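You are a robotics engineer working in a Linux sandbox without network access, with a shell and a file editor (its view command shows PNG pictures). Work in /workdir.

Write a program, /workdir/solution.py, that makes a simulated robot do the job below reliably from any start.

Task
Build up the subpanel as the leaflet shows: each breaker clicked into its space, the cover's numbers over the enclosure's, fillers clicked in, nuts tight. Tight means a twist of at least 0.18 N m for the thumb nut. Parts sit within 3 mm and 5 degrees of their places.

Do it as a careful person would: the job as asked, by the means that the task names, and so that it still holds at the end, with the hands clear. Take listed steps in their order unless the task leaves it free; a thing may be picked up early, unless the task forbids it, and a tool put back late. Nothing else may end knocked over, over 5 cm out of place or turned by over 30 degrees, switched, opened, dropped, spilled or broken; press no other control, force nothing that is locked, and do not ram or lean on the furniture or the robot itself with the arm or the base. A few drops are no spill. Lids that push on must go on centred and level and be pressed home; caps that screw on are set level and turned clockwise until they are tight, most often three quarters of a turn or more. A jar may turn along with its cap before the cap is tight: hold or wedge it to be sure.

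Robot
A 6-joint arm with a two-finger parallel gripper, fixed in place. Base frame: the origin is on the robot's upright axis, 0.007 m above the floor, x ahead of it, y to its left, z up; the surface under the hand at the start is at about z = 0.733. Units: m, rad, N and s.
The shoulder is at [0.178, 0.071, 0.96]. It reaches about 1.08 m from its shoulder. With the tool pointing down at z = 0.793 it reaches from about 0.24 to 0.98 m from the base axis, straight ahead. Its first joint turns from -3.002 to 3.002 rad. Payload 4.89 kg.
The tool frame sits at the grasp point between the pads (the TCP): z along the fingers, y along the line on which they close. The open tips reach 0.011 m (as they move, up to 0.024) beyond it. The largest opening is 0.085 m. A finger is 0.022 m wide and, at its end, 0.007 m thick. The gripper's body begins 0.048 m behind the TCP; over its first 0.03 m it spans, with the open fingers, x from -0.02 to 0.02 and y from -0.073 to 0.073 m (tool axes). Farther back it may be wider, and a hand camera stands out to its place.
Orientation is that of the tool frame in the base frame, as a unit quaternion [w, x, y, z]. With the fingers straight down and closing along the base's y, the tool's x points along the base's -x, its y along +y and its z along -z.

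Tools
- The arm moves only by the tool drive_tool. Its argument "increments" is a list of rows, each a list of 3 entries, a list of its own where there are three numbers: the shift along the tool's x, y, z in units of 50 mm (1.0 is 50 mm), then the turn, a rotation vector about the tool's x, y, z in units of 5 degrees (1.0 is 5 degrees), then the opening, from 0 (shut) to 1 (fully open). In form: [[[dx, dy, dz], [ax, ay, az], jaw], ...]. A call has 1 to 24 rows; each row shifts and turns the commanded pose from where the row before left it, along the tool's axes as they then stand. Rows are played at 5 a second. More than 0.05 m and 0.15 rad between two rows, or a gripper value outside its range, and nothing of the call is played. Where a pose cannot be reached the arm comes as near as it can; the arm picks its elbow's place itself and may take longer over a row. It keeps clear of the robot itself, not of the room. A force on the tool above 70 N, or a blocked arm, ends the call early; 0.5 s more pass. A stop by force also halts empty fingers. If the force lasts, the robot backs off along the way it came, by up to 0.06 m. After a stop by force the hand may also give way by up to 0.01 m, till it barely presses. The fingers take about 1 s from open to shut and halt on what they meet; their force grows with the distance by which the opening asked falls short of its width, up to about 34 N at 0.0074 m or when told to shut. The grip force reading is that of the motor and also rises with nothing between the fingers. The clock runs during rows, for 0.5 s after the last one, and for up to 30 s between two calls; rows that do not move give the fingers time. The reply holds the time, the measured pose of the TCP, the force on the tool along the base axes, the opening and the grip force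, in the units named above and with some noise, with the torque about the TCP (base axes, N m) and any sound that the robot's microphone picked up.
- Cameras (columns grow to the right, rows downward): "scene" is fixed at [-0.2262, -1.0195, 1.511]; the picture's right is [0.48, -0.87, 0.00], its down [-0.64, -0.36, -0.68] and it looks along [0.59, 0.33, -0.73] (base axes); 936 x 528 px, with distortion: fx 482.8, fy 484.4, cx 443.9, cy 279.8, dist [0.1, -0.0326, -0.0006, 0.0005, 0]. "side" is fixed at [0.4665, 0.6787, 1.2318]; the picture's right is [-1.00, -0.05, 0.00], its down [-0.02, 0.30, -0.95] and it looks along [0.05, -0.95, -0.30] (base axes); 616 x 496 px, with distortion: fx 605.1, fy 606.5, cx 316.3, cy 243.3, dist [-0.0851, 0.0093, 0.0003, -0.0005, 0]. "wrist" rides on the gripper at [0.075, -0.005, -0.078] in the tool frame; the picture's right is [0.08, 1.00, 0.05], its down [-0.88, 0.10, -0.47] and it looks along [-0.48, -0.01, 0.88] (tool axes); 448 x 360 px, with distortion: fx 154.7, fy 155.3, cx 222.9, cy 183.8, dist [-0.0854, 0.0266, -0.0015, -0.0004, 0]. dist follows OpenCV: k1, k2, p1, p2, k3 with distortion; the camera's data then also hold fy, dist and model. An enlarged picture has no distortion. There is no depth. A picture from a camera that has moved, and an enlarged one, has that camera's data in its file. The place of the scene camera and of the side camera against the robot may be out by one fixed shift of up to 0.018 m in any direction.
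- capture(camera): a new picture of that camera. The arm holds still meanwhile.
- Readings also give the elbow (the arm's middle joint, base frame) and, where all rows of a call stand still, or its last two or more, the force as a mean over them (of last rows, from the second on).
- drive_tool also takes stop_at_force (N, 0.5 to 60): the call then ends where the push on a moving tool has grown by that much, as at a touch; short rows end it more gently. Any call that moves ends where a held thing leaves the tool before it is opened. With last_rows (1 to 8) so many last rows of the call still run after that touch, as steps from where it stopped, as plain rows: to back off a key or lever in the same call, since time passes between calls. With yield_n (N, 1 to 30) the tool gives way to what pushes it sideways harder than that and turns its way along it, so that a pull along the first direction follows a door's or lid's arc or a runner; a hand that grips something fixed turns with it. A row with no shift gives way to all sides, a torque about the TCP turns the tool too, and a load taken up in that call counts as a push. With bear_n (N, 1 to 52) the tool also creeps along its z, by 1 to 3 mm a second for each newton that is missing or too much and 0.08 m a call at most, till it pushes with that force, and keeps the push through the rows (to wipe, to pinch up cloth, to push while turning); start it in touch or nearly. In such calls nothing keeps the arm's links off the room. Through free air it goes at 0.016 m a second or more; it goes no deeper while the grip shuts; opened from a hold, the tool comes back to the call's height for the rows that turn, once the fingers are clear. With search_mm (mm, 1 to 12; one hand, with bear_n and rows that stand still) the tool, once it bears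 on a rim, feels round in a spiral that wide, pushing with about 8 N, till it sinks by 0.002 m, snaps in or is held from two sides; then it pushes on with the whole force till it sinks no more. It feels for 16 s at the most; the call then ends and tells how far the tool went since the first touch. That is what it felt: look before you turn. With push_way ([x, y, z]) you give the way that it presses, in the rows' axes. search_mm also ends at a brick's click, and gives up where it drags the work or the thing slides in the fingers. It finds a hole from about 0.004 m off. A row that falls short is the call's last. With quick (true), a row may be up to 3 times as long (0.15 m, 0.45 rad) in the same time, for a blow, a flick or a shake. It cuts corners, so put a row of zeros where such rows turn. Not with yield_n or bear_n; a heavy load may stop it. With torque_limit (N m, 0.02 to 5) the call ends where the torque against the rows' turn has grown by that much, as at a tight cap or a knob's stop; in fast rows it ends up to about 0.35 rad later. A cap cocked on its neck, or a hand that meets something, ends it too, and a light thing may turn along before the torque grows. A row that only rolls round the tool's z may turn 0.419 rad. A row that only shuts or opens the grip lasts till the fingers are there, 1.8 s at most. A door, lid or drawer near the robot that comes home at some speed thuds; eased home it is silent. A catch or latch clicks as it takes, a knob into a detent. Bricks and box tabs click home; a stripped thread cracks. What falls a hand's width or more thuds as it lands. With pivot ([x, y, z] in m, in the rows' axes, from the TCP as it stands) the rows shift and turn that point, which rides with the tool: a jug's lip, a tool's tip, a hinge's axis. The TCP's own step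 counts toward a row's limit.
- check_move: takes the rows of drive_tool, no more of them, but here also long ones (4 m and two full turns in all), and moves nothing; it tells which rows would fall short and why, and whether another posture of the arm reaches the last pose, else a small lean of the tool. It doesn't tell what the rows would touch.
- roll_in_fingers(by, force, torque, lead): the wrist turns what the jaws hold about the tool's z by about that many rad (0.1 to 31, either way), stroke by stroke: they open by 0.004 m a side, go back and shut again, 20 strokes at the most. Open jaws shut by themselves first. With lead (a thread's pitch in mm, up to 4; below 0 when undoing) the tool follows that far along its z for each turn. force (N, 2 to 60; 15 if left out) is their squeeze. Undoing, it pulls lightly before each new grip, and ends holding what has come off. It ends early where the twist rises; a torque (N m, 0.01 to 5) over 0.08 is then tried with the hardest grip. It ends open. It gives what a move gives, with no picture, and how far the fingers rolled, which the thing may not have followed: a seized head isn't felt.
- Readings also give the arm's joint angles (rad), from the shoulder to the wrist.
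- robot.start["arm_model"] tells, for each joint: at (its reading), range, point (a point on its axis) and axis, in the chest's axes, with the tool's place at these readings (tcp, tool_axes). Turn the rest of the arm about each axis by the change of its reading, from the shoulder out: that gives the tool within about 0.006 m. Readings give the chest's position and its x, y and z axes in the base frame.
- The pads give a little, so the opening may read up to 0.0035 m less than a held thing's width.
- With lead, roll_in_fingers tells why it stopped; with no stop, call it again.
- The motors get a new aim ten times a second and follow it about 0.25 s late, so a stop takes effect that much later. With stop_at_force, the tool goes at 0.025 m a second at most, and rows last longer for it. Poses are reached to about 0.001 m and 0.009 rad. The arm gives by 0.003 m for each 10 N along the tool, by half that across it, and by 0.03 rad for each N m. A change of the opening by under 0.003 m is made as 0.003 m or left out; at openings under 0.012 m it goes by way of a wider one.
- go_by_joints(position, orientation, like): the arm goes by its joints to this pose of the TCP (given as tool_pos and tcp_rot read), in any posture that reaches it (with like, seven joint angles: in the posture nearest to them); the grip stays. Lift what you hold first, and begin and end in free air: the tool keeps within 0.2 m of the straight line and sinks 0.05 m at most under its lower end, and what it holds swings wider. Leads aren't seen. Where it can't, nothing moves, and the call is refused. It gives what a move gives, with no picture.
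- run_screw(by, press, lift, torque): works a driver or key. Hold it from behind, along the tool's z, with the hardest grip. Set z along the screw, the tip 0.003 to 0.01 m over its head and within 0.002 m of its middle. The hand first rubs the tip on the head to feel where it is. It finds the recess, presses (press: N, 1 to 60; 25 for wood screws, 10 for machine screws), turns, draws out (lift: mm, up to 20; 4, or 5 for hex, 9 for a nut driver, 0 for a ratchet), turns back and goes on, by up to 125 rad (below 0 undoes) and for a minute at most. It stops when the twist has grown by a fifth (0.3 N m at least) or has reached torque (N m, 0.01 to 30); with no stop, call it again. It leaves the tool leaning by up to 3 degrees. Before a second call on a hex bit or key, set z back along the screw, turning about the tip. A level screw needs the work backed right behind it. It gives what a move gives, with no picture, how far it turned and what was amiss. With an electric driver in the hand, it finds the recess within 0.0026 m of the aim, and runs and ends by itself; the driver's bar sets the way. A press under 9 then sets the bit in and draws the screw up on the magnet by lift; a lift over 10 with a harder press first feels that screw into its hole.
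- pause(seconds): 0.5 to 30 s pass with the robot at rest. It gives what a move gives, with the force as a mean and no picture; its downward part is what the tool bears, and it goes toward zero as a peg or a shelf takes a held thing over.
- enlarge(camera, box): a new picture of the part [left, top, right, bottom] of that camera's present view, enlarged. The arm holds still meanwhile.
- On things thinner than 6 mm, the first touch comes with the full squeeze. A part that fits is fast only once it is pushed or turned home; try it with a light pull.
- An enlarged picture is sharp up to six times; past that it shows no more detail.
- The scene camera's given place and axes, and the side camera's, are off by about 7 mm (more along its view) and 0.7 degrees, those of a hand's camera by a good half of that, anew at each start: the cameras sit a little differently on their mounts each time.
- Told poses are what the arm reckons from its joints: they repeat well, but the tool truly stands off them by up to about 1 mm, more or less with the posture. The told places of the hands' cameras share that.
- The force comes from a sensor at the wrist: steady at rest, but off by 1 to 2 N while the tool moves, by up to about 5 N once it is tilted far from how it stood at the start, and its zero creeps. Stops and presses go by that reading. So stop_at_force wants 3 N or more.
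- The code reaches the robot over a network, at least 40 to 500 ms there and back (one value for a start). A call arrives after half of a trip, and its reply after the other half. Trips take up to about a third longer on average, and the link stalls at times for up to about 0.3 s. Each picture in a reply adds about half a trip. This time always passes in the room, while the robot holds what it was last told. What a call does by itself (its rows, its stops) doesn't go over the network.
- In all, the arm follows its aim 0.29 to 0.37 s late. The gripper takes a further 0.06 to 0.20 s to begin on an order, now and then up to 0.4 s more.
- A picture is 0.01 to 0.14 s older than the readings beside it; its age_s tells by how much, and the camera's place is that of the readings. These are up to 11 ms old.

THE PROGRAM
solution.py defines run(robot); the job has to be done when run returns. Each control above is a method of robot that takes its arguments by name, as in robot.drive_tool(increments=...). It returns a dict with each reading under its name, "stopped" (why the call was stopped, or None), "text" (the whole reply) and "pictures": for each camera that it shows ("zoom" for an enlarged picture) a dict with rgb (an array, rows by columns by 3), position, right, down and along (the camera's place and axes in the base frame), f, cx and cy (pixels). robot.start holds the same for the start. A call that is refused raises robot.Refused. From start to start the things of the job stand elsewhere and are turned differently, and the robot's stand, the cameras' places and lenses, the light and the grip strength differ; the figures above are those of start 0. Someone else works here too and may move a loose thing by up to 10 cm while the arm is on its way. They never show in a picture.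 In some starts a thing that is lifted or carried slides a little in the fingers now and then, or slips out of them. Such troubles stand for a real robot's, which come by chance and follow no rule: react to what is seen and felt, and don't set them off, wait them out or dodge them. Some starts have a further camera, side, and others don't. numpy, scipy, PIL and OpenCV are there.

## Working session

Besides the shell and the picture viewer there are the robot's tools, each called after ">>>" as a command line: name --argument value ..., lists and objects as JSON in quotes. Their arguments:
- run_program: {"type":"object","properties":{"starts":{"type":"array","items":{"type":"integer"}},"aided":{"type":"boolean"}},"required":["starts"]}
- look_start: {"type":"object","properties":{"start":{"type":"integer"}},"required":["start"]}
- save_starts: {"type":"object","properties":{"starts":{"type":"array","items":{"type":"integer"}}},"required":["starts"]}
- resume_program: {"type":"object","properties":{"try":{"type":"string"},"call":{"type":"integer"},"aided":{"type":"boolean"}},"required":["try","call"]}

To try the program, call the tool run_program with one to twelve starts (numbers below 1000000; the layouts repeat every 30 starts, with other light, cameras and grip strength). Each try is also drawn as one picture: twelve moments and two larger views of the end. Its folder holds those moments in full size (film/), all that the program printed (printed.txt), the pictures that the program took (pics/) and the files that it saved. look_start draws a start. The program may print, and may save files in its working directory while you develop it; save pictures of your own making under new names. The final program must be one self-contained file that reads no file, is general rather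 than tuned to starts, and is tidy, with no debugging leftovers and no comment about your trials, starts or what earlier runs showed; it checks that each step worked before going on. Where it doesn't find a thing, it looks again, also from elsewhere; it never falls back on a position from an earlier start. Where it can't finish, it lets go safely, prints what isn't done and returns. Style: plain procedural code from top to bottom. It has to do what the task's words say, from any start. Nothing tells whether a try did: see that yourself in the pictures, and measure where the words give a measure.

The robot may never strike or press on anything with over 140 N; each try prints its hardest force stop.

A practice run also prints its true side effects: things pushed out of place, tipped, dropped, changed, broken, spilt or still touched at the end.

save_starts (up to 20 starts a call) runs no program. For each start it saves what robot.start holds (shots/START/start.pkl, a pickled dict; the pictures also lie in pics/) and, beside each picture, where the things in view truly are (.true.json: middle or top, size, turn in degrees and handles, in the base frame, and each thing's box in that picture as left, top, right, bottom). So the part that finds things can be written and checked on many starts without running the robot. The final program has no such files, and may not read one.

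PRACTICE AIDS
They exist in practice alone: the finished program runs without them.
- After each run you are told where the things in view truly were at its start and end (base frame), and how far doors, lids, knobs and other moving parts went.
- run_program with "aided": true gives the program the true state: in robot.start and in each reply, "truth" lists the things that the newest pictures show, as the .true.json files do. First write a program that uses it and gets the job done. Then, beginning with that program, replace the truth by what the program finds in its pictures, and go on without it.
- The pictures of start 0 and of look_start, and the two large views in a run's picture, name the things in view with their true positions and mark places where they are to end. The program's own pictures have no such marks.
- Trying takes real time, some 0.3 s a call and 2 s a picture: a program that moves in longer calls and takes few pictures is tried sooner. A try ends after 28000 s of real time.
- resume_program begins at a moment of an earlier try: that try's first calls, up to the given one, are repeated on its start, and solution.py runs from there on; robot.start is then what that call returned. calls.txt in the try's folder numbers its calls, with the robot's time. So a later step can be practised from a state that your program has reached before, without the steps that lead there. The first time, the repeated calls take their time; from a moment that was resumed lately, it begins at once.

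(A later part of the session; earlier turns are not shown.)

```bash
cd /workdir; cat src/50_find.py src/52_scene.py
```

```text
# ---------------------------------------------------------------- finding things

ROUGH = (0.015, 0.015, 0.003, 0, 0, 0.08, 0.03)


def the(cell, kind):
    return next(thing for thing in cell["things"] if thing["kind"] == kind)


def bearing_of(cell, place):
    return heading(place - cell["arm"]["base"])


def survey(cell, bearings, distance=0.78, side=1):
    """Pictures of the table from high above, at these bearings from the robot."""
    views = []
    cell["gap"] = OPEN
    for bearing in bearings:
        below = shift([*cell["arm"]["base"][:2], cell["table"]]) @ turn(bearing * Z)
        place = apply(below, [distance, 0.05 * side, 0.36])
        travel(cell, within_reach(cell["arm"], hand_pose(place, bearing + side * np.pi / 2, -15 * DEG)))
        views.append(look(cell, apply(below, corners([box((0.38, 1.15), 0.3, 0)]))))
    return views


def survey_table(cell, variant=0):
    """Two rows of pictures over the work; each variant takes them from other places."""
    bearings = bearing_of(cell, the(cell, "enclosure")["pose"][:3, 3]) + np.arange(-28, 53, 16) * DEG
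    side, inward = SIDES[1 - variant % 2], 0.05 * (variant // 2 % 3)
    return (survey(cell, bearings[:0:-1] - 8 * DEG, 0.55 + inward, side) + survey(cell, bearings, 0.8 - inward, side))


def tints_at(views, points):
    return tint_of(np.vstack([sample(view["colours"], project(view, points)[None])[0][in_sight(view, points)]
                              for view in views]))


def set_size(cell, unit):
    shapes = make_shapes(unit)
    cell.update(unit=unit, shapes=shapes, marks=make_marks(unit), grips=make_grips(unit),
                stances={kind: stances(shapes[kind]) for kind in SMALL + ["cover"]})


def find_large(cell, views, kind, middle):
    """Add the enclosure, the cover or the leaflet to the known things, with a rough pose and size."""
    poses = spread_out(grid(middle, 0.6, 0.03), np.arange(0, 360, 12) * DEG, [turn(EASEL * X * (kind == "leaflet"))])
    pose, score = max((search(partial(likeness, views), cell["marks"][kind], poses @ scaled(size), ROUGH)
                       for size in (0.93, 1, 1.08)), key=lambda match: match[1])
    if score < 0.5:
        raise RuntimeError(f"the {kind} was not found")
    cell["things"].append(dict(kind=kind, pose=pose, fitted=kind == "enclosure"))


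def relocate(cell, views, kind, sizes=(1,)):
    """Measure the enclosure, the cover or the leaflet anew, wherever near its last place it is now."""
    thing, shape = the(cell, kind), cell["shapes"][kind]
    views, known = [screened(view, solids_of(cell, others(cell, thing))) for view in views], thing["pose"]
    fits = [fit_on_level(views, shape, known, 4)]
    for size in sizes:
        poses = spread_out(grid(known[:3, 3], 0.2, 0.02), np.arange(-40, 41, 8) * DEG, [make_pose(size * known[:3, :3], 0)])
        rough = best_match(cell, views, kind, poses, (0.01, 0.01, 0, 0, 0, 0.06, 0))[0]
        fits += [fit_on_level(views, shape, rough, reach) for reach in (12, 30)]
    move_thing(cell, thing, max(fits, key=lambda fit: fit[1])[0])


def first_look(cell, variant):
    """Learn the table's tint and find the enclosure, round the place at which the scene camera is aimed."""
    scene = camera_pose(cell["robot"].start["pictures"]["scene"])
    middle = apply(scene, (cell["table"] - scene[2, 3]) / scene[2, 2] * Z)
    views = survey(cell, bearing_of(cell, middle) + np.array([-1, 0, 1]) * (14 + 7 * variant) * DEG, 0.74, SIDES[1 - variant % 2])
    tints = tints_at(views, grid(middle, 0.3, 0.01))
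    cell["wood"] = np.median(tints[tints[:, 2] > np.percentile(tints[:, 2], 35)], axis=0)
    cell["grey"] = cell["wood"] - [0, 0.12, 0.32]
    for view in views:
        sort_tints(view, cell["wood"], cell["grey"])
    find_large(cell, views, "enclosure", middle)


def circle_round(cell, points):
    """Pictures of some points from all round."""
    middle, views = np.r_[points.mean(0)[:2], cell["table"]], []
    bearing, room, hand = bearing_of(cell, middle), obstacles(cell, cell["things"]), hand_balls(cell, OPEN) + [0, 0, 0, 0.02]
    cell["gap"] = OPEN
    for aside, height, facing, lean in ((0.15, 0.19, 90, -30), (-0.08, 0.19, 90, -30), (-0.1, 0.21, 90, 15), (0, 0.2, 0, 0),
                                        (0, 0.24, 0, -25), (0.1, 0.21, -90, 15), (0.08, 0.19, -90, -30), (-0.15, 0.19, -90, -30)):
        place = middle + aside * level(bearing + np.pi / 2) + height * Z
        tools = [within_reach(cell["arm"], hand_pose(place + rise * Z, bearing + facing * DEG, lean * DEG))
                 for rise in (0, 0.06, 0.12, 0.18)]
        travel(cell, next((tool for tool in tools if is_free(cell, room, [tool], hand)), tools[-1]))
        views.append(look(cell, points))
    return views


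def calibrate(cell, near, far):
    """Fit the camera's mounting, the table's height and the parts' size to the outlines of enclosure and cover."""
    enclosure, cover, views = the(cell, "enclosure"), the(cell, "cover"), near + far
    size, floor = norm(enclosure["pose"][:3, 0]), enclosure["pose"][2, 3]
    rough = [shift([*thing["pose"][:2, 3], floor]) @ turn(heading(thing["pose"][:3, 0]) * Z) for thing in (enclosure, cover)]

    def poses(numbers):
        return [shift(numbers[6] * Z) @ slid(pose, step) for pose, step in zip(rough, numbers[8:14].reshape(2, 3))]

    def arrange(numbers):
        sized, correction = poses(numbers) @ scaled(size + numbers[7]), nudge(numbers[:6])
        moved = [{**view, "pose": shift(error) @ view["told"] @ correction} for view, error in zip(views, numbers[14:].reshape(-1, 3))]
        return ([(view, cell["shapes"]["enclosure"], sized[0]) for view in moved]
                + [(view, cell["shapes"]["cover"], sized[1]) for view in moved[len(near):]])

    spreads = [0.004] * 3 + [0.008] * 3 + [0.01, 0.02] + [0.01, 0.01, 0.03] * 2 + [0.4 * MM] * 3 * len(views)
    numbers, share = fit_edges(arrange, spreads, (16, 16, 12, 12, 9, 9, 6, 6, 4, 4, 3, 3, 2, 2, 1.2, 0.8))
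    if share < 0.65:
        raise RuntimeError("the camera could not be calibrated on the enclosure")
    enclosure["pose"], cover["pose"] = poses(numbers)
    cell.update(correction=nudge(numbers[:6]), table=floor + numbers[6])
    for view in views:
        view["pose"] = view["told"] @ cell["correction"]
    mounts = np.array([inv(view["tool"]) @ view["pose"] for view in views])
    cell["mount"] = make_pose(Rotation.from_matrix(mounts[:, :3, :3]).mean().as_matrix(), mounts[:, :3, 3].mean(0))
    set_size(cell, cell["unit"] * (size + numbers[7]))


def right_way_round(cell, views, feature, pose):
    """The pose, or its half turn if that puts a feature where the views show it, and whether they show it clearly."""
    poses = np.array([pose, pose @ turn(np.pi * Z)])
    kept, turned = likeness(views, cell["marks"][feature], poses)
    return poses[int(turned > kept + 0.08)], abs(turned - kept) > 0.08


def with_toggle(cell, views, kind, pose):
    """A breaker's pose with the toggle at the end at which it is seen; any other part's pose as it is."""
    if kind not in POLES:
        return pose, True
    body = [(pose, cell["shapes"][kind]["boxes"][:2])]
    return right_way_round(cell, [screened(view, body) for view in views], "toggle", pose)


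def likely_poses(cell, views, kind, floor):
    """Resting poses of a part that would account for the patches of its tint."""
    tint, middle = int(cell["marks"][kind][0, 6]), tinted_middle(cell["marks"][kind])
    turned = spread_out([0 * Z], np.arange(0, 360, 15) * DEG, cell["stances"][kind])
    offsets = turned[:, :3, :3] @ middle + turned[:, :3, 3]
    poses = [np.zeros((0, 4, 4))]
    for view in views:
        depth = (on_level(view, pixels_of(view), floor + offsets[:, 2].max()) - view["pose"][:3, 3]) @ view["pose"][:3, 2]
        patches = (view["tints"][tint] > 0.5) & (depth < view["depth"])
        _, _, stats, centres = cv2.connectedComponentsWithStats(patches.astype(np.uint8))
        distances = norm(on_level(view, centres, floor) - view["pose"][:3, 3], axis=1)
        sizes = np.sqrt(stats[:, 4]) * distances / view["f"]
        for centre in centres[(sizes > 8 * MM) & (sizes < 75 * MM) & (distances < 0.8)]:
            poses.append(turned.copy())
            poses[-1][:, :3, 3] += on_level(view, centre, floor + offsets[:, 2:]) - offsets
    return np.concatenate(poses)


def best_match(cell, views, kind, poses, spreads=(0.004, 0.004, 0, 0, 0, 0.12, 0)):
    return search(partial(likeness, views), cell["marks"][kind], poses, spreads, bounds(cell["shapes"][kind]["boxes"]).mean(0))


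def stance_matches(cell, views, kind, poses):
    """The best pose and its likeness for each stance among these poses."""
    groups = [poses[poses[:, 2, :3] @ stance[2, :3] > 0.999] for stance in cell["stances"][kind]]
    return [best_match(cell, views, kind, group) for group in groups if len(group)]


def odds(kind, pose):
    """Parts mostly stand upright, and breakers also lie on a side; other stances need clearer evidence."""
    return 1.0 if pose[2, 2] > 0.99 or (kind in POLES and abs(pose[2, 0]) > 0.99) else 0.85


def over_panel(cell, pose, places, extra=0):
    """Which places lie within the outline of the panel at this pose, or within so many mm of it."""
    return within(apply(inv(pose), places), box(180 + extra, 80 + extra, 200)[None] * cell["unit"])


def find_parts(cell, views, least):
    """Add to the known things as many of the missing parts as the views show on the table, with at least this likeness."""
    for kinds, allowance in ((POLES, 0), (("nut", "filler"), 1)):
        views = [screened(view, solids_of(cell, cell["things"]), allowance) for view in views]
        for kind in sorted((kind for kind in missing_parts(cell) if kind in kinds), key=SMALL.index):
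            poses = likely_poses(cell, views, kind, cell["table"])
            places = poses[:, :3, :3] @ tinted_middle(cell["marks"][kind]) + poses[:, :3, 3]
            outside = ~over_panel(cell, the(cell, "enclosure")["pose"], places)
            found = stance_matches(cell, views, kind, poses[outside & on_ground(cell, places, -0.12)])
            pose, score = max(found, key=lambda entry: entry[1] * odds(kind, entry[0]), default=(None, 0))
            if score > least:
                cell["things"].append(dict(kind=kind, pose=with_toggle(cell, views, kind, pose)[0], score=score))
                views = [screened(view, solids_of(cell, cell["things"][-1:]), 0.06) for view in views]


def read_leaflet(cell, variant):
    """What goes into each space, from the leaflet's drawing from above: a list of kinds and their places (mm)."""
    drawing = the(cell, "leaflet")["pose"] @ shift(np.array(PLAN) * MM) @ scaled(PLAN_SCALE * MM)
    facing = heading(-drawing[:3, 2])
    place = drawing[:3, 3] - (0.12 + 0.04 * (variant % 3)) * level(facing) + 0.24 * Z
    travel(cell, within_reach(cell["arm"], hand_pose(place, facing)))
    view = look(cell, apply(drawing, corners([box(290, 160, 0)])))
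    xs, ys = np.meshgrid(np.arange(-290, 291, 2), np.arange(-150, 151, 2))
    template, found = np.pad(np.zeros((81, 181), np.float32), 6, constant_values=1), []
    for size in np.arange(0.85, 1.15, 0.015):
        flat = sample(view["colours"], project(view, apply(drawing, size * np.dstack([xs, ys, 0 * xs]))))
        _, score, _, (left, top) = cv2.minMaxLoc(cv2.matchTemplate(flat.min(2), template, cv2.TM_CCOEFF_NORMED))
        found.append((score, tint_of(flat[top + 6:top + 87, left + 6:left + 187])))
    score, plate = max(found, key=lambda entry: entry[0])

    def drawn_at(x, y):
        column, line = round(90 + x / 2), round(40 + y / 2)
        light, first, second = np.median(plate[line - 4:line + 5, column - 4:column + 5], (0, 1)) - np.median(plate, (0, 1))
        if np.hypot(first, second) < 0.27:
            return "filler" if light > 0.15 else None
        return min(HUES, key=lambda name: abs(wrap(np.arctan2(second, first) - HUES[name] * DEG)))

    row = [drawn_at(space_x(index), 8) for index in range(SPACES)]
    aligned = score > 0.5 and all(drawn_at(x, y) in ("red", "yellow") for x, y in STUDS)
    plan, index = [], 0
    while index < SPACES:
        kind, poles = row[index], POLES.get(row[index], 1)
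        if not (aligned and kind) or row[index:index + poles] != [kind] * poles:
            raise RuntimeError("the leaflet could not be read")
        plan.append((kind, space_x(index + (poles - 1) / 2)))
        index += poles
    return plan


def list_jobs(plan, unit):
    """The steps in their order; each part has a seat in the frame of what it goes onto."""
    steps = ([(kind, "enclosure", (x, 0, PAN)) for kind, x in plan if kind in POLES] + [("cover", "enclosure", (0, 0, RIM))]
             + [(kind, "cover", (x, 0, SHEET - PLUG)) for kind, x in plan if kind == "filler"]
             + [("nut", "cover", (x, y, SHEET)) for x, y in STUDS])
    return [dict(kind=kind, onto=onto, seat=shift(np.array(place) * unit), turned=0.0) for kind, onto, place in steps]


def take_stock(cell, variant):
    """Calibrate the camera, read the leaflet and find all the parts."""
    cell["things"] = [dict(kind="camera", pose=camera_pose(picture))
                      for name, picture in cell["robot"].start["pictures"].items() if name != "wrist"]
    first_look(cell, variant)
    enclosure, far = the(cell, "enclosure"), survey_table(cell, variant)
    for kind in ("cover", "leaflet"):
        find_large(cell, far[-6:], kind, enclosure["pose"][:3, 3])
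    near = circle_round(cell, apply(enclosure["pose"], corners([box(0.2, 0.1, (0.05, 0.07))])))
    calibrate(cell, near, far)
    cell["wood"] = np.median(tints_at([screened(view, solids_of(cell, cell["things"])) for view in far],
                                      grid(enclosure["pose"][:3, 3], 0.26, 0.01)), axis=0)
    flanges = [(168 * side, y, RIM) for side in SIDES for y in range(-40, 41, 5)]
    cell["grey"] = np.median(tints_at(far, apply(enclosure["pose"], np.array(flanges) * cell["unit"])), axis=0)
    for view in near + far:
        sort_tints(view, cell["wood"], cell["grey"])
    enclosure["pose"], clear = right_way_round(cell, near, "stabs", enclosure["pose"])
    if not clear:
        raise RuntimeError("it is not clear which way round the enclosure lies")
    leaflet = the(cell, "leaflet")
    foot = shift([*leaflet["pose"][:2, 3], cell["table"] + 3.5 * MM])
    leaflet["pose"] = foot @ turn(heading(leaflet["pose"][:3, 0]) * Z) @ turn(EASEL * X)
    relocate(cell, far, "leaflet", np.arange(0.9, 1.11, 0.015))
    cell["jobs"] = list_jobs(read_leaflet(cell, variant), cell["unit"])
    find_parts(cell, far, 0.42)
    feet = np.vstack([apply(pose, corners(boxes)) for pose, boxes in solids_of(cell, cell["things"])])
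    cell["ground"] = ConvexHull(feet[feet[:, 2] < cell["table"] + 5 * MM, :2]).equations


# ---------------------------------------------------------------- measuring from close by

def fit_on_level(views, shape, pose, reach):
    """A pose after fitting the outline by level moves within reach (mm), and the share of the outline that was seen."""
    spreads = np.array([1, 1, 1 / abs(shape["boxes"]).max()]) * reach * MM
    numbers, share = fit_edges(lambda step: [(view, shape, slid(pose, step)) for view in views], spreads,
                               np.geomspace(reach, 0.8, 4 + int(reach / 4)))
    return slid(pose, numbers), share


def locate(cell, thing, extra):
    """The pose of a loose part in a picture taken with so much room round it, and whether its outline fits well."""
    kind, known = thing["kind"], thing["pose"]
    outer = bounds(cell["shapes"][kind]["boxes"], extra)
    views = [screened(look(cell, apply(known, outer)), solids_of(cell, others(cell, thing)))]
    if kind in SMALL:
        poses = likely_poses(cell, views, kind, cell["table"])
        away = norm(poses[:, :2, :3] @ outer.mean(0) + poses[:, :2, 3] - apply(known, outer.mean(0))[:2], axis=1)
        matches = stance_matches(cell, views, kind, poses[away < 0.04 + extra])
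    else:
        matches = [best_match(cell, views, kind, known[None])]
    found = []
    for start in [known] + [pose for pose, _ in matches]:
        pose, share = fit_on_level(views, cell["shapes"][kind], start, 9)
        score = likeness(views, cell["marks"][kind], pose[None])[0]
        found.append((share * score * odds(kind, pose), share, score, pose))
    _, share, score, pose = max(found, key=lambda entry: entry[0])
    pose, clear = with_toggle(cell, views, kind, pose @ turn(np.pi * Z * (pose[:3, 1] @ known[:3, 1] < 0)))
    return pose, (clear or pose[2, 2] < 0.9) and score > 0.45 and share > (0.45 if score > 0.85 else 0.58)


def measure_part(cell, thing):
    """Measure a loose part from where the hand is, with a wider picture in between if it isn't where expected."""
    for extra in (0.018, 0.1, 0.018):
        thing["pose"], certain = locate(cell, thing, extra)
        if certain and extra < 0.1:
            return
    raise RuntimeError("it is not where it was seen before")


def move_thing(cell, thing, pose):
    """Note a thing's new pose; the parts of the panel move together."""
    change = pose @ inv(thing["pose"])
    for other in cell["things"]:
        if other is thing or (other.get("fitted") and thing.get("fitted")):
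            other["pose"] = change @ other["pose"]


def measure_panel(cell, views, kind, reaches):
    """Update the place of the whole panel from the outline of the enclosure or of the fitted cover."""
    thing = the(cell, kind)
    views = [screened(view, solids_of(cell, others(cell, thing))) for view in views]
    pose, share = max((fit_on_level(views, cell["shapes"][kind], thing["pose"], reach) for reach in reaches),
                      key=lambda fit: fit[1])
    if share < 0.45:
        raise RuntimeError(f"the {kind} is not where it was seen before")
    move_thing(cell, thing, pose)


def hover_over(cell, place, facings):
    """Bring the camera over a place, looking down, with the hand at one of these headings."""
    room, hand = obstacles(cell, cell["things"]), hand_balls(cell, cell["gap"])
    facings = sorted(facings, key=lambda angle: level(angle) @ cell["aim"][:3, 0])
    tools = [within_reach(cell["arm"], hand_pose(place + height * Z + 0.04 * level(facing), facing, -22 * DEG))
             for height in (0.2, 0.27, 0.34) for facing in facings]
    travel(cell, next((tool for tool in tools if is_free(cell, room, [tool], hand)), tools[-1]))


def check_panel(cell):
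    """Measure the place of the whole panel from above its middle."""
    pose = the(cell, "enclosure")["pose"]
    hover_over(cell, pose[:3, 3], heading(pose[:3, 1]) + np.array([0, np.pi]))
    view = look(cell, apply(pose, bounds(cell["shapes"]["enclosure"]["boxes"], 0.015)))
    measure_panel(cell, [view], "cover" if the(cell, "cover").get("fitted") else "enclosure", (5, 16))


def measure_stud(cell, view, job):
    """Move a nut's seat to where its stud stands in the cover's hole."""
    seat = seat_of(cell, job)
    pose, share = max((fit_on_level([view], cell["shapes"]["stud"], shift(offset) @ seat, 1.5)
                       for offset in grid(0 * Z, 3.5 * MM, 1.5 * MM)), key=lambda fit: fit[1])
    if share < 0.55:
        raise RuntimeError("its stud is not to be seen")
    job["seat"] = job["seat"] @ shift(apply(inv(seat), pose[:3, 3]))


def measure_held(cell, view):
    """Measure how the part lies in the fingers; a small part's tilt counts only where it is plain to see."""
    held, tool = cell["held"], cell["tool"]
    shape, pads = cell["shapes"][held["kind"]], shift((tip_reach(cell["reading"]["finger_gap"]) - 6 * MM) * Z)

    def in_hand(step):
        return pads @ nudge(step) @ inv(pads) @ held["in hand"]

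    straight, tilted = (fit_edges(lambda step: [(view, shape, tool @ in_hand(step))], (2 * MM, 0.3 * MM, MM, *turns),
                                  (6, 4, 2.5, 1.5, 0.8)) for turns in ((0, 0, 0.01), (0.01, 0.04, 0.01)))
    numbers, share = tilted if held["kind"] == "cover" or tilted[1] > straight[1] + 0.15 else straight
    if share < 0.4 or not is_holding(cell, held["grip"]):
        raise RuntimeError("it has slipped in the fingers")
    held["in hand"] = in_hand(numbers)
```

```bash
cd /workdir; cat src/55_fallen.py src/60_plan.py src/65_handle.py
```

```text
# ---------------------------------------------------------------- finding parts that lie any way up, on anything

def own_tint(kind):
    return TINTS.index({"nut": "yellow", "filler": "white"}.get(kind, kind))


def without_lookalikes(cell, views, kind):
    """The views without the known things that have the tint of this kind of part."""
    alike = [other for other in cell["things"] if other["kind"] in (kind, "leaflet") or {kind, other["kind"]} == {"yellow", "nut"}]
    alike += [{**the(cell, "cover"), "kind": "label"}] * (kind == "filler")
    return [screened(screened(view, solids_of(cell, cell["things"])), solids_of(cell, alike), 0.03) for view in views]


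def tinted_places(views, tint, middle):
    """Places in space at which many views agree on a patch of this tint; the best come first."""
    places = grid(middle, 0.8, 0.008)[:, None] + np.outer(np.arange(0.006, 0.13, 0.008), Z)
    hits, seen = 0.0, 1.5
    for view in views:
        pixels = project(view, places)
        visible = (places - view["pose"][:3, 3]) @ view["pose"][:3, 2] < sample(view["depth"], pixels)
        hits, seen = hits + visible * sample(cv2.blur(view["tints"][tint], (5, 5)), pixels), seen + visible
    places, votes = places.reshape(-1, 3), (hits / seen).ravel()
    while votes.max() > 0.25:
        yield places[votes.argmax()]
        votes[norm(places - places[votes.argmax()], axis=1) < 0.05] = 0


def rays_near(views, tint, place, radius):
    """Lines of sight near a place, most of them by a tint's patches: start, way, reach, worth if tinted and if dark."""
    rows, chances = [np.zeros(9)], [[1e-9]]
    for view in views:
        distance = max(apply(inv(view["pose"]), place)[2], 0.01)
        pixel, tinted, dark = distance / view["f"], view["tints"][tint], view["tints"][TINTS.index("dark")]
        near = (norm(pixels_of(view) - project(view, place), axis=2) * pixel < radius) & (view["depth"] > distance - 0.02)
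        apart = cv2.distanceTransform((tinted < 0.5).astype(np.uint8), cv2.DIST_L2, 3)[near] * pixel
        rows.append(np.c_[np.tile(view["pose"][:3, 3], (len(apart), 1)), ways_through(view, pixels_of(view)[near]),
                          view["depth"][near], 2 * tinted[near] - 1, 0.6 * dark[near] - 0.5 - 0.5 * tinted[near]])
        chances.append(np.where(apart < 5 * MM, 1, 0.08) * pixel)
    chances = np.concatenate(chances)
    return np.random.default_rng(0).choice(np.vstack(rows), 2400, p=chances / chances.sum()).astype(np.float32)


def coverage(shape, rays, poses):
    """For each pose, how well the shape accounts for what is seen along these lines of sight, up to about 1."""
    poses = poses.astype(np.float32)
    starts, ways = (rays[:, :3] - poses[:, None, :3, 3]) @ poses[:, :3, :3], rays[:, 3:6] @ poses[:, :3, :3]
    reach, worth = rays[:, 6], 0
    for index, solid in enumerate(shape["boxes"]):
        enter, leave = crossing(starts, ways, solid)
        hit = (enter < leave) & (enter < reach)
        reach, worth = np.where(hit, enter, reach), np.where(hit, rays[:, 7 + (index in shape.get("dark", ()))], worth)
    return worth.sum(1) / (np.maximum(rays[:, 7], 0).sum() + 0.02 * len(rays))


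def fit_in_space(views, shape, pose, reach):
    """A pose after fitting the outline by any moves within reach (mm), and the share of the outline that was seen."""
    spreads = np.repeat([1, 2 / abs(shape["boxes"]).max()], 3) * reach * MM
    numbers, share = fit_edges(lambda step: [(view, shape, pose @ nudge(step)) for view in views], spreads,
                               np.geomspace(reach, 1, 4 + int(reach / 2)))
    return pose @ nudge(numbers), share


def fit_freely(cell, views, kind, place):
    """The pose of a small part whose tint is seen at a place, and how well its colours and its outline fit."""
    shape, pivot, found = cell["shapes"][kind], tinted_middle(cell["marks"][kind]), []
    rays = rays_near(views, own_tint(kind), place, norm(corners(shape["boxes"]) - pivot, axis=1).max() + 0.012)
    steps = np.random.default_rng(0).normal(size=(8000, 7)) * [0.006, 0.006, 0.006, 3, 3, 3, 0]
    rough, _ = search(partial(coverage, shape), rays, jolted(shift(place - pivot), steps, pivot), [0.003] * 3 + [0.2] * 3 + [0], pivot)
    for axis in (0 * Z, X, Y, Z):
        twin = rough @ shift(pivot) @ turn(np.pi * axis) @ shift(-pivot)
        pose, score = search(partial(coverage, shape), rays, twin[None], [0.001] * 3 + [0.08] * 3 + [0], pivot)
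        pose, share = fit_in_space(views, shape, pose, 3)
        found.append((pose, score * share))
    return max(found, key=lambda entry: entry[1])


def as_it_lies(cell, kind, pose):
    """A thing that rests on the table if its pose is nearly one of its stances there, and else lies askew."""
    shape = cell["shapes"][kind]
    if shape.get("round"):
        pose = pose @ turn(heading(-pose[2]) * Z)
    stance, points = max(cell["stances"][kind], key=lambda stance: stance[2, :3] @ pose[2, :3]), corners(shape["boxes"])
    way = pose @ inv(stance)
    resting = shift([*way[:2, 3], cell["table"]]) @ turn(heading(way[:3, 0]) * Z) @ stance
    askew = norm(apply(pose, points) - apply(resting, points), axis=1).max() > 5 * MM
    return dict(kind=kind, pose=pose if askew else resting, askew=askew)


def find_fallen(cell, views, kind):
    """Add to the known things one more small part of this kind, after a close look from all round."""
    views = without_lookalikes(cell, views, kind)
    places = tinted_places(views, own_tint(kind), the(cell, "enclosure")["pose"][:3, 3])
    for place in itertools.islice((place for place in places if on_ground(cell, place, -0.12)), 4):
        pose, score = fit_freely(cell, views, kind, place)
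        if score > 0.25:
            close = without_lookalikes(cell, circle_round(cell, apply(pose, bounds(cell["shapes"][kind]["boxes"], 0.025))), kind)
            pose, score = fit_freely(cell, close, kind, apply(pose, tinted_middle(cell["marks"][kind])))
            if score > 0.3:
                return cell["things"].append(as_it_lies(cell, kind, pose))


def find_loose_cover(cell, views):
    """Measure the cover anew; it may lie on the table or have fallen onto something."""
    cover = the(cell, "cover")
    views = views + circle_round(cell, apply(cover["pose"], bounds(cell["shapes"]["cover"]["boxes"], 0.07)))
    views = [screened(view, solids_of(cell, [the(cell, "leaflet")])) for view in views]
    steps = np.random.default_rng(0).normal(size=(40000, 7)) * [0.05, 0.05, 0.025, 0.2, 0.2, 0.4, 0] + [0, 0, 0.04, 0, 0, 0, 0]
    starts = [best_match(cell, views, "cover", jolted(cover["pose"], steps * free, 0 * Z), np.repeat([0.008, 0.06], (3, 4)) * free)[0]
              for free in ([1, 1, 0, 0, 0, 1, 0], [1, 1, 1, 1, 1, 1, 0])]
    pose, share = max((fit_in_space(views, cell["shapes"]["cover"], start, 10) for start in starts), key=lambda fit: fit[1])
    if share < 0.45:
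        raise RuntimeError("the cover was not found")
    cover.update(as_it_lies(cell, "cover", pose))


# ---------------------------------------------------------------- choosing grips and resting places

def seat_of(cell, job):
    return the(cell, job["onto"])["pose"] @ job["seat"]


def backed_off(cell, tool):
    """The pose from which the fingers go straight in to a grip."""
    return tool @ shift(-np.clip((cell["table"] + HOVER + 0.02 - tool[2, 3]) / -tool[2, 2], 0.06, 0.1) * Z)


def comes_from_above(pose, grip):
    axes = (pose @ grip["spin"] @ grip["pose"])[2, :3]
    return axes[2] < -0.48 and abs(axes[1]) < 0.65


def can_grip(cell, room, pose, grip):
    """Whether the fingers can go in to a part with this grip, close, and lift it."""
    tool = pose @ grip["spin"] @ grip["pose"]
    if not comes_from_above(pose, grip) or spare_reach(cell["arm"], shift(0.03 * Z) @ tool) < 3 * MM:
        return False
    return (is_free(cell, room, np.linspace(tool, backed_off(cell, tool), 4), hand_balls(cell, grip["opening"]))
            and is_free(cell, room, [tool], hand_balls(cell, grip["width"] + 2.1 * MARGIN)))


def seating(cell, job, grip):
    """The part's pose in its seat, of those that look alike, that the hand can best give it with this grip."""
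    room, seat = obstacles(cell, cell["things"]), seat_of(cell, job)
    spins = [other for other in cell["grips"][job["kind"]] if grip["final"] and np.array_equal(other["pose"], grip["pose"])]
    spins.sort(key=lambda other: abs(posture_of(cell["arm"], seat @ other["spin"] @ other["pose"])[5]))
    return next((other["spin"] for other in spins if can_grip(cell, room, seat, other)), None)


def on_ground(cell, places, inset):
    """Which places lie so far inside the part of the table over which the things were spread at first."""
    return (places[..., :2] @ cell["ground"][:, :2].T + cell["ground"][:, 2] < -inset).all(-1)


def suits(cell, stance, grip):
    """Whether the hand stays above the table with this grip on a part in this stance."""
    tool, hand = stance @ grip["spin"] @ grip["pose"], hand_balls(cell, grip["width"])
    return comes_from_above(stance, grip) and (apply(tool, hand[:, :3])[:, 2] - hand[:, 3]).min() > MARGIN


def resting_place(cell, thing, grips, finals):
    """A grip, and a pose on the table in which the part is nearer to being fitted than it is now."""
    kind, pose, room = thing["kind"], thing["pose"], obstacles(cell, others(cell, thing))
    boxes, all_stances = cell["shapes"][kind]["boxes"], cell["stances"][kind]
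    middle = np.r_[apply(pose, bounds(boxes).mean(0))[:2], cell["table"]]
    radius = norm(np.ptp(bounds(boxes), axis=0)) / 2
    spots = [spot for spot in grid(middle, 0.5, 0.03) if on_ground(cell, spot, 0.03)
             and norm((spot - cell["arm"]["base"])[:2]) < 0.87 and clearance(room, np.r_[spot + 0.01 * Z, radius][None]) > 0]
    roomy, outward = (room[0], room[1] + 6 * MM), shift(0.01 * level(bearing_of(cell, middle)))
    for stance in all_stances:
        if stance[2, 2] < pose[2, 2] - 0.9:
            break
        onward = [grip for grip in cell["grips"][kind] if suits(cell, stance, grip) and (stance @ grip["spin"] @ grip["pose"])[2, 2] < -0.6
                  and any(better[2, 2] > stance[2, 2] + 0.01 and suits(cell, better, grip) for better in all_stances)]
        usable = [grip for grip in grips if suits(cell, stance, grip)]
        usable.sort(key=lambda grip: round(max((p @ grip["spin"] @ grip["pose"])[2, 2] for p in (pose, stance)), 2))
        for spot, grip in itertools.product(spots[:5] + spots[5:125:5], usable[:6]):
            for target in sorted(spread_out([spot], np.arange(0, 360, 30) * DEG, [stance]), key=lambda p: norm(turn_between(pose, p))):
                if can_grip(cell, room, target, grip) and any(can_grip(cell, roomy, outward @ target, after) for after in onward or finals):
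                    return grip, target
    return None


def sliding_place(cell, thing, grips, is_good):
    """A grip, and the nearest good pose to which the cover, alone or with the whole panel, can be slid."""
    pose, boxes = thing["pose"], cell["shapes"]["cover"]["boxes"]
    still = [other for other in others(cell, thing) if not (other.get("fitted") and thing.get("fitted"))]
    room, steps = obstacles(cell, still), itertools.product(grid(0 * Z, 0.2, 0.015), np.array([0, 10, -10, 20, -20]) * DEG)
    steps = sorted((np.r_[way[:2], angle] for way, angle in steps), key=lambda step: norm(step * [1, 1, 0.2]))
    for barriers in (still, [other for other in still if other["kind"] not in SMALL]):
        barrier = obstacles(cell, barriers)
        for step in steps:
            target = slid(pose, step)
            if not (on_ground(cell, target[:3, 3], 0.06) and is_good(target)):
                continue
            swept = [lattice(boxes, slid(pose, share * step)) * [1, 1, 0, 0] + [0, 0, cell["table"] + 5 * MM, 0]
                     for share in np.linspace(1, 0, 6, endpoint=False)]
            if all(clearance(barrier, balls) > MARGIN for balls in swept):
                for grip in grips:
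                    if can_grip(cell, room, target, grip):
                        return grip, target
    return None


def possible_grips(cell, thing):
    """The grips for which there is room round a part; in a tight spot, with the fingers opened less."""
    grips, room = cell["grips"][thing["kind"]], obstacles(cell, cell["things"], [thing])
    narrow, tight = [{**grip, "opening": grip["width"] + 7 * MM} for grip in grips], obstacles(cell, cell["things"], cell["things"])
    return ([grip for grip in grips if can_grip(cell, room, thing["pose"], grip)]
            or [grip for grip in narrow if can_grip(cell, tight, thing["pose"], grip)])


def plan_move(cell, thing, job):
    """A grip for the part, and the pose to move it to first, or None if that grip takes it to its seat."""
    grips = possible_grips(cell, thing)
    finals = [grip for grip in cell["grips"][thing["kind"]] if grip["final"] and seating(cell, job, grip) is not None]
    direct = [grip for grip in grips if any(grip is final for final in finals)]
    if direct:
        tools = [thing["pose"] @ grip["spin"] @ grip["pose"] for grip in direct]
        rolls = [posture_of(cell["arm"], tool)[5] - posture_of(cell["arm"], cell["aim"])[5] for tool in tools]
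        return direct[np.argmin([1000 * tool[2, 2] + abs(roll) for tool, roll in zip(tools, rolls)])], None
    if thing["kind"] != "cover":
        return resting_place(cell, thing, grips, finals)
    room = obstacles(cell, others(cell, thing))
    outward = shift(0.01 * level(bearing_of(cell, thing["pose"][:3, 3])))
    return sliding_place(cell, thing, grips, lambda pose: any(can_grip(cell, room, outward @ pose, grip) for grip in finals))


# ---------------------------------------------------------------- taking and putting down

def is_holding(cell, grip):
    return -5 * MM < cell["reading"]["finger_gap"] - grip["width"] < 2.5 * MM and cell["reading"]["finger_gap"] > 1.5 * MM


def close_on(cell, thing, grip):
    """Go in to a part from the backed-off pose, and close the fingers on it."""
    tool = thing["pose"] @ grip["spin"] @ grip["pose"]
    if not drive(cell, [tool], step=0.004, stop_at_force=7)["stopped"]:
        settle(cell, tool)
    elif norm(tool[:3, 3] - cell["tool"][:3, 3]) > 8 * MM:
        raise RuntimeError("the fingers met something on their way to it")
    set_gap(cell, 0)
    if not is_holding(cell, grip):
        raise RuntimeError("the fingers missed it")


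def take_hold(cell, thing, grip):
    close_on(cell, thing, grip)
    cell["things"] = others(cell, thing)
    cell["held"] = {"kind": thing["kind"], "grip": grip, "in hand": inv(grip["pose"]), "from": thing.get("from", thing["pose"])}


def pick_up(cell, thing, grip):
    take_hold(cell, thing, grip)
    if drive(cell, [shift(0.03 * Z) @ cell["aim"]], step=0.012)["stopped"] or not is_holding(cell, grip):
        raise RuntimeError("it slipped out of the fingers")


def let_go(cell):
    """Open the fingers a little and draw them back."""
    cell["held"] = None
    set_gap(cell, cell["reading"]["finger_gap"] + 0.016)
    drive(cell, [cell["aim"] @ shift(-0.03 * Z)], step=0.01)
    drive(cell, [within_reach(cell["arm"], cell["aim"] @ shift(-0.03 * Z))])


def touch_down(cell, tool, force):
    """Lower the hand gently toward a pose until it pushes with this force; return how far above the pose that was."""
    for height, step in ((0.02, 0.004), (-(2 + 0.5 * force) * MM, 0.0015)):
        if cell["aim"][2, 3] > tool[2, 3] + height + MM:
            if drive(cell, [shift(height * Z) @ tool], step=step, stop_at_force=force)["stopped"]:
                break
    if not is_holding(cell, cell["held"]["grip"]):
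        raise RuntimeError("it slipped out of the fingers")
    return cell["tool"][2, 3] - tool[2, 3]


def put_down(cell, pose):
    """Set the held part on the table."""
    held = cell["held"]
    tool = pose @ held["grip"]["spin"] @ held["grip"]["pose"]
    travel(cell, shift(0.03 * Z) @ tool)
    touch_down(cell, tool, 5)
    let_go(cell)
    cell["things"].append(dict(kind=held["kind"], pose=pose))


def slide(cell, thing, grip, pose):
    """Slide the cover by a handle, with the whole panel if it is fitted."""
    close_on(cell, thing, grip)
    change = pose @ inv(thing["pose"])
    stopped = drive(cell, [change @ cell["aim"]], step=0.005, swing=0.03, stop_at_force=45)["stopped"]
    drive(cell, [cell["tool"]])
    let_go(cell)
    if stopped:
        raise RuntimeError("it would not slide")
    move_thing(cell, thing, pose)


def hover_for(cell, thing, grip):
    """Bring the open hand before a part; return whether it had to go far for that."""
    goal, before = backed_off(cell, thing["pose"] @ grip["spin"] @ grip["pose"]), cell["aim"]
    cell["gap"] = grip["opening"]
    travel(cell, goal)
    return norm(goal[:3, 3] - before[:3, 3]) > 0.025 or norm(turn_between(before, goal)) > 0.35


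def shift_panel(cell, is_good):
    """Slide the covered panel as little as is needed for the cover's pose to be a good one."""
    cover = the(cell, "cover")
    plan = sliding_place(cell, cover, possible_grips(cell, cover), is_good)
    if not plan:
        raise RuntimeError("it is out of reach")
    hover_for(cell, cover, plan[0])
    slide(cell, cover, *plan)
    check_panel(cell)


def approach(cell, job):
    """Go to the handiest part for a job and measure it; return it with its grip and the pose to move it to first."""
    choice = [thing for thing in cell["things"] if thing["kind"] == job["kind"] and not thing.get("fitted")]
    if not choice:
        raise RuntimeError("it was not found")
    choice.sort(key=lambda thing: norm(thing["pose"][:3, 3] - cell["aim"][:3, 3]) - thing["pose"][2, 2])
    thing, plan = next(((thing, plan) for thing in choice for plan in [plan_move(cell, thing, job)] if plan), (choice[0], None))
    if plan:
        hover_for(cell, thing, plan[0])
    else:
        place = thing["pose"][:3, 3]
        hover_over(cell, place, bearing_of(cell, place) + np.array([-90, 90]) * DEG)
    for _ in range(3):
        measure_part(cell, thing)
        plan = plan_move(cell, thing, job)
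        if not plan and the(cell, "cover").get("fitted"):
            shift_panel(cell, lambda pose: not over_panel(cell, pose, thing["pose"][None, :3, 3], 50)[0])
            plan = plan_move(cell, thing, job)
        if not plan:
            raise RuntimeError("no way to grip it was found")
        if not hover_for(cell, thing, plan[0]):
            break
    return thing, *plan


def fetch(cell, job):
    """Get a part for a job into the hand, after standing it up or moving it into reach where that is needed."""
    for _ in range(8):
        thing, grip, target = approach(cell, job)
        if target is None:
            return pick_up(cell, thing, grip)
        if thing["kind"] == "cover":
            slide(cell, thing, grip, target)
        else:
            pick_up(cell, thing, grip)
            put_down(cell, target)
    raise RuntimeError("it would not stay upright")
```

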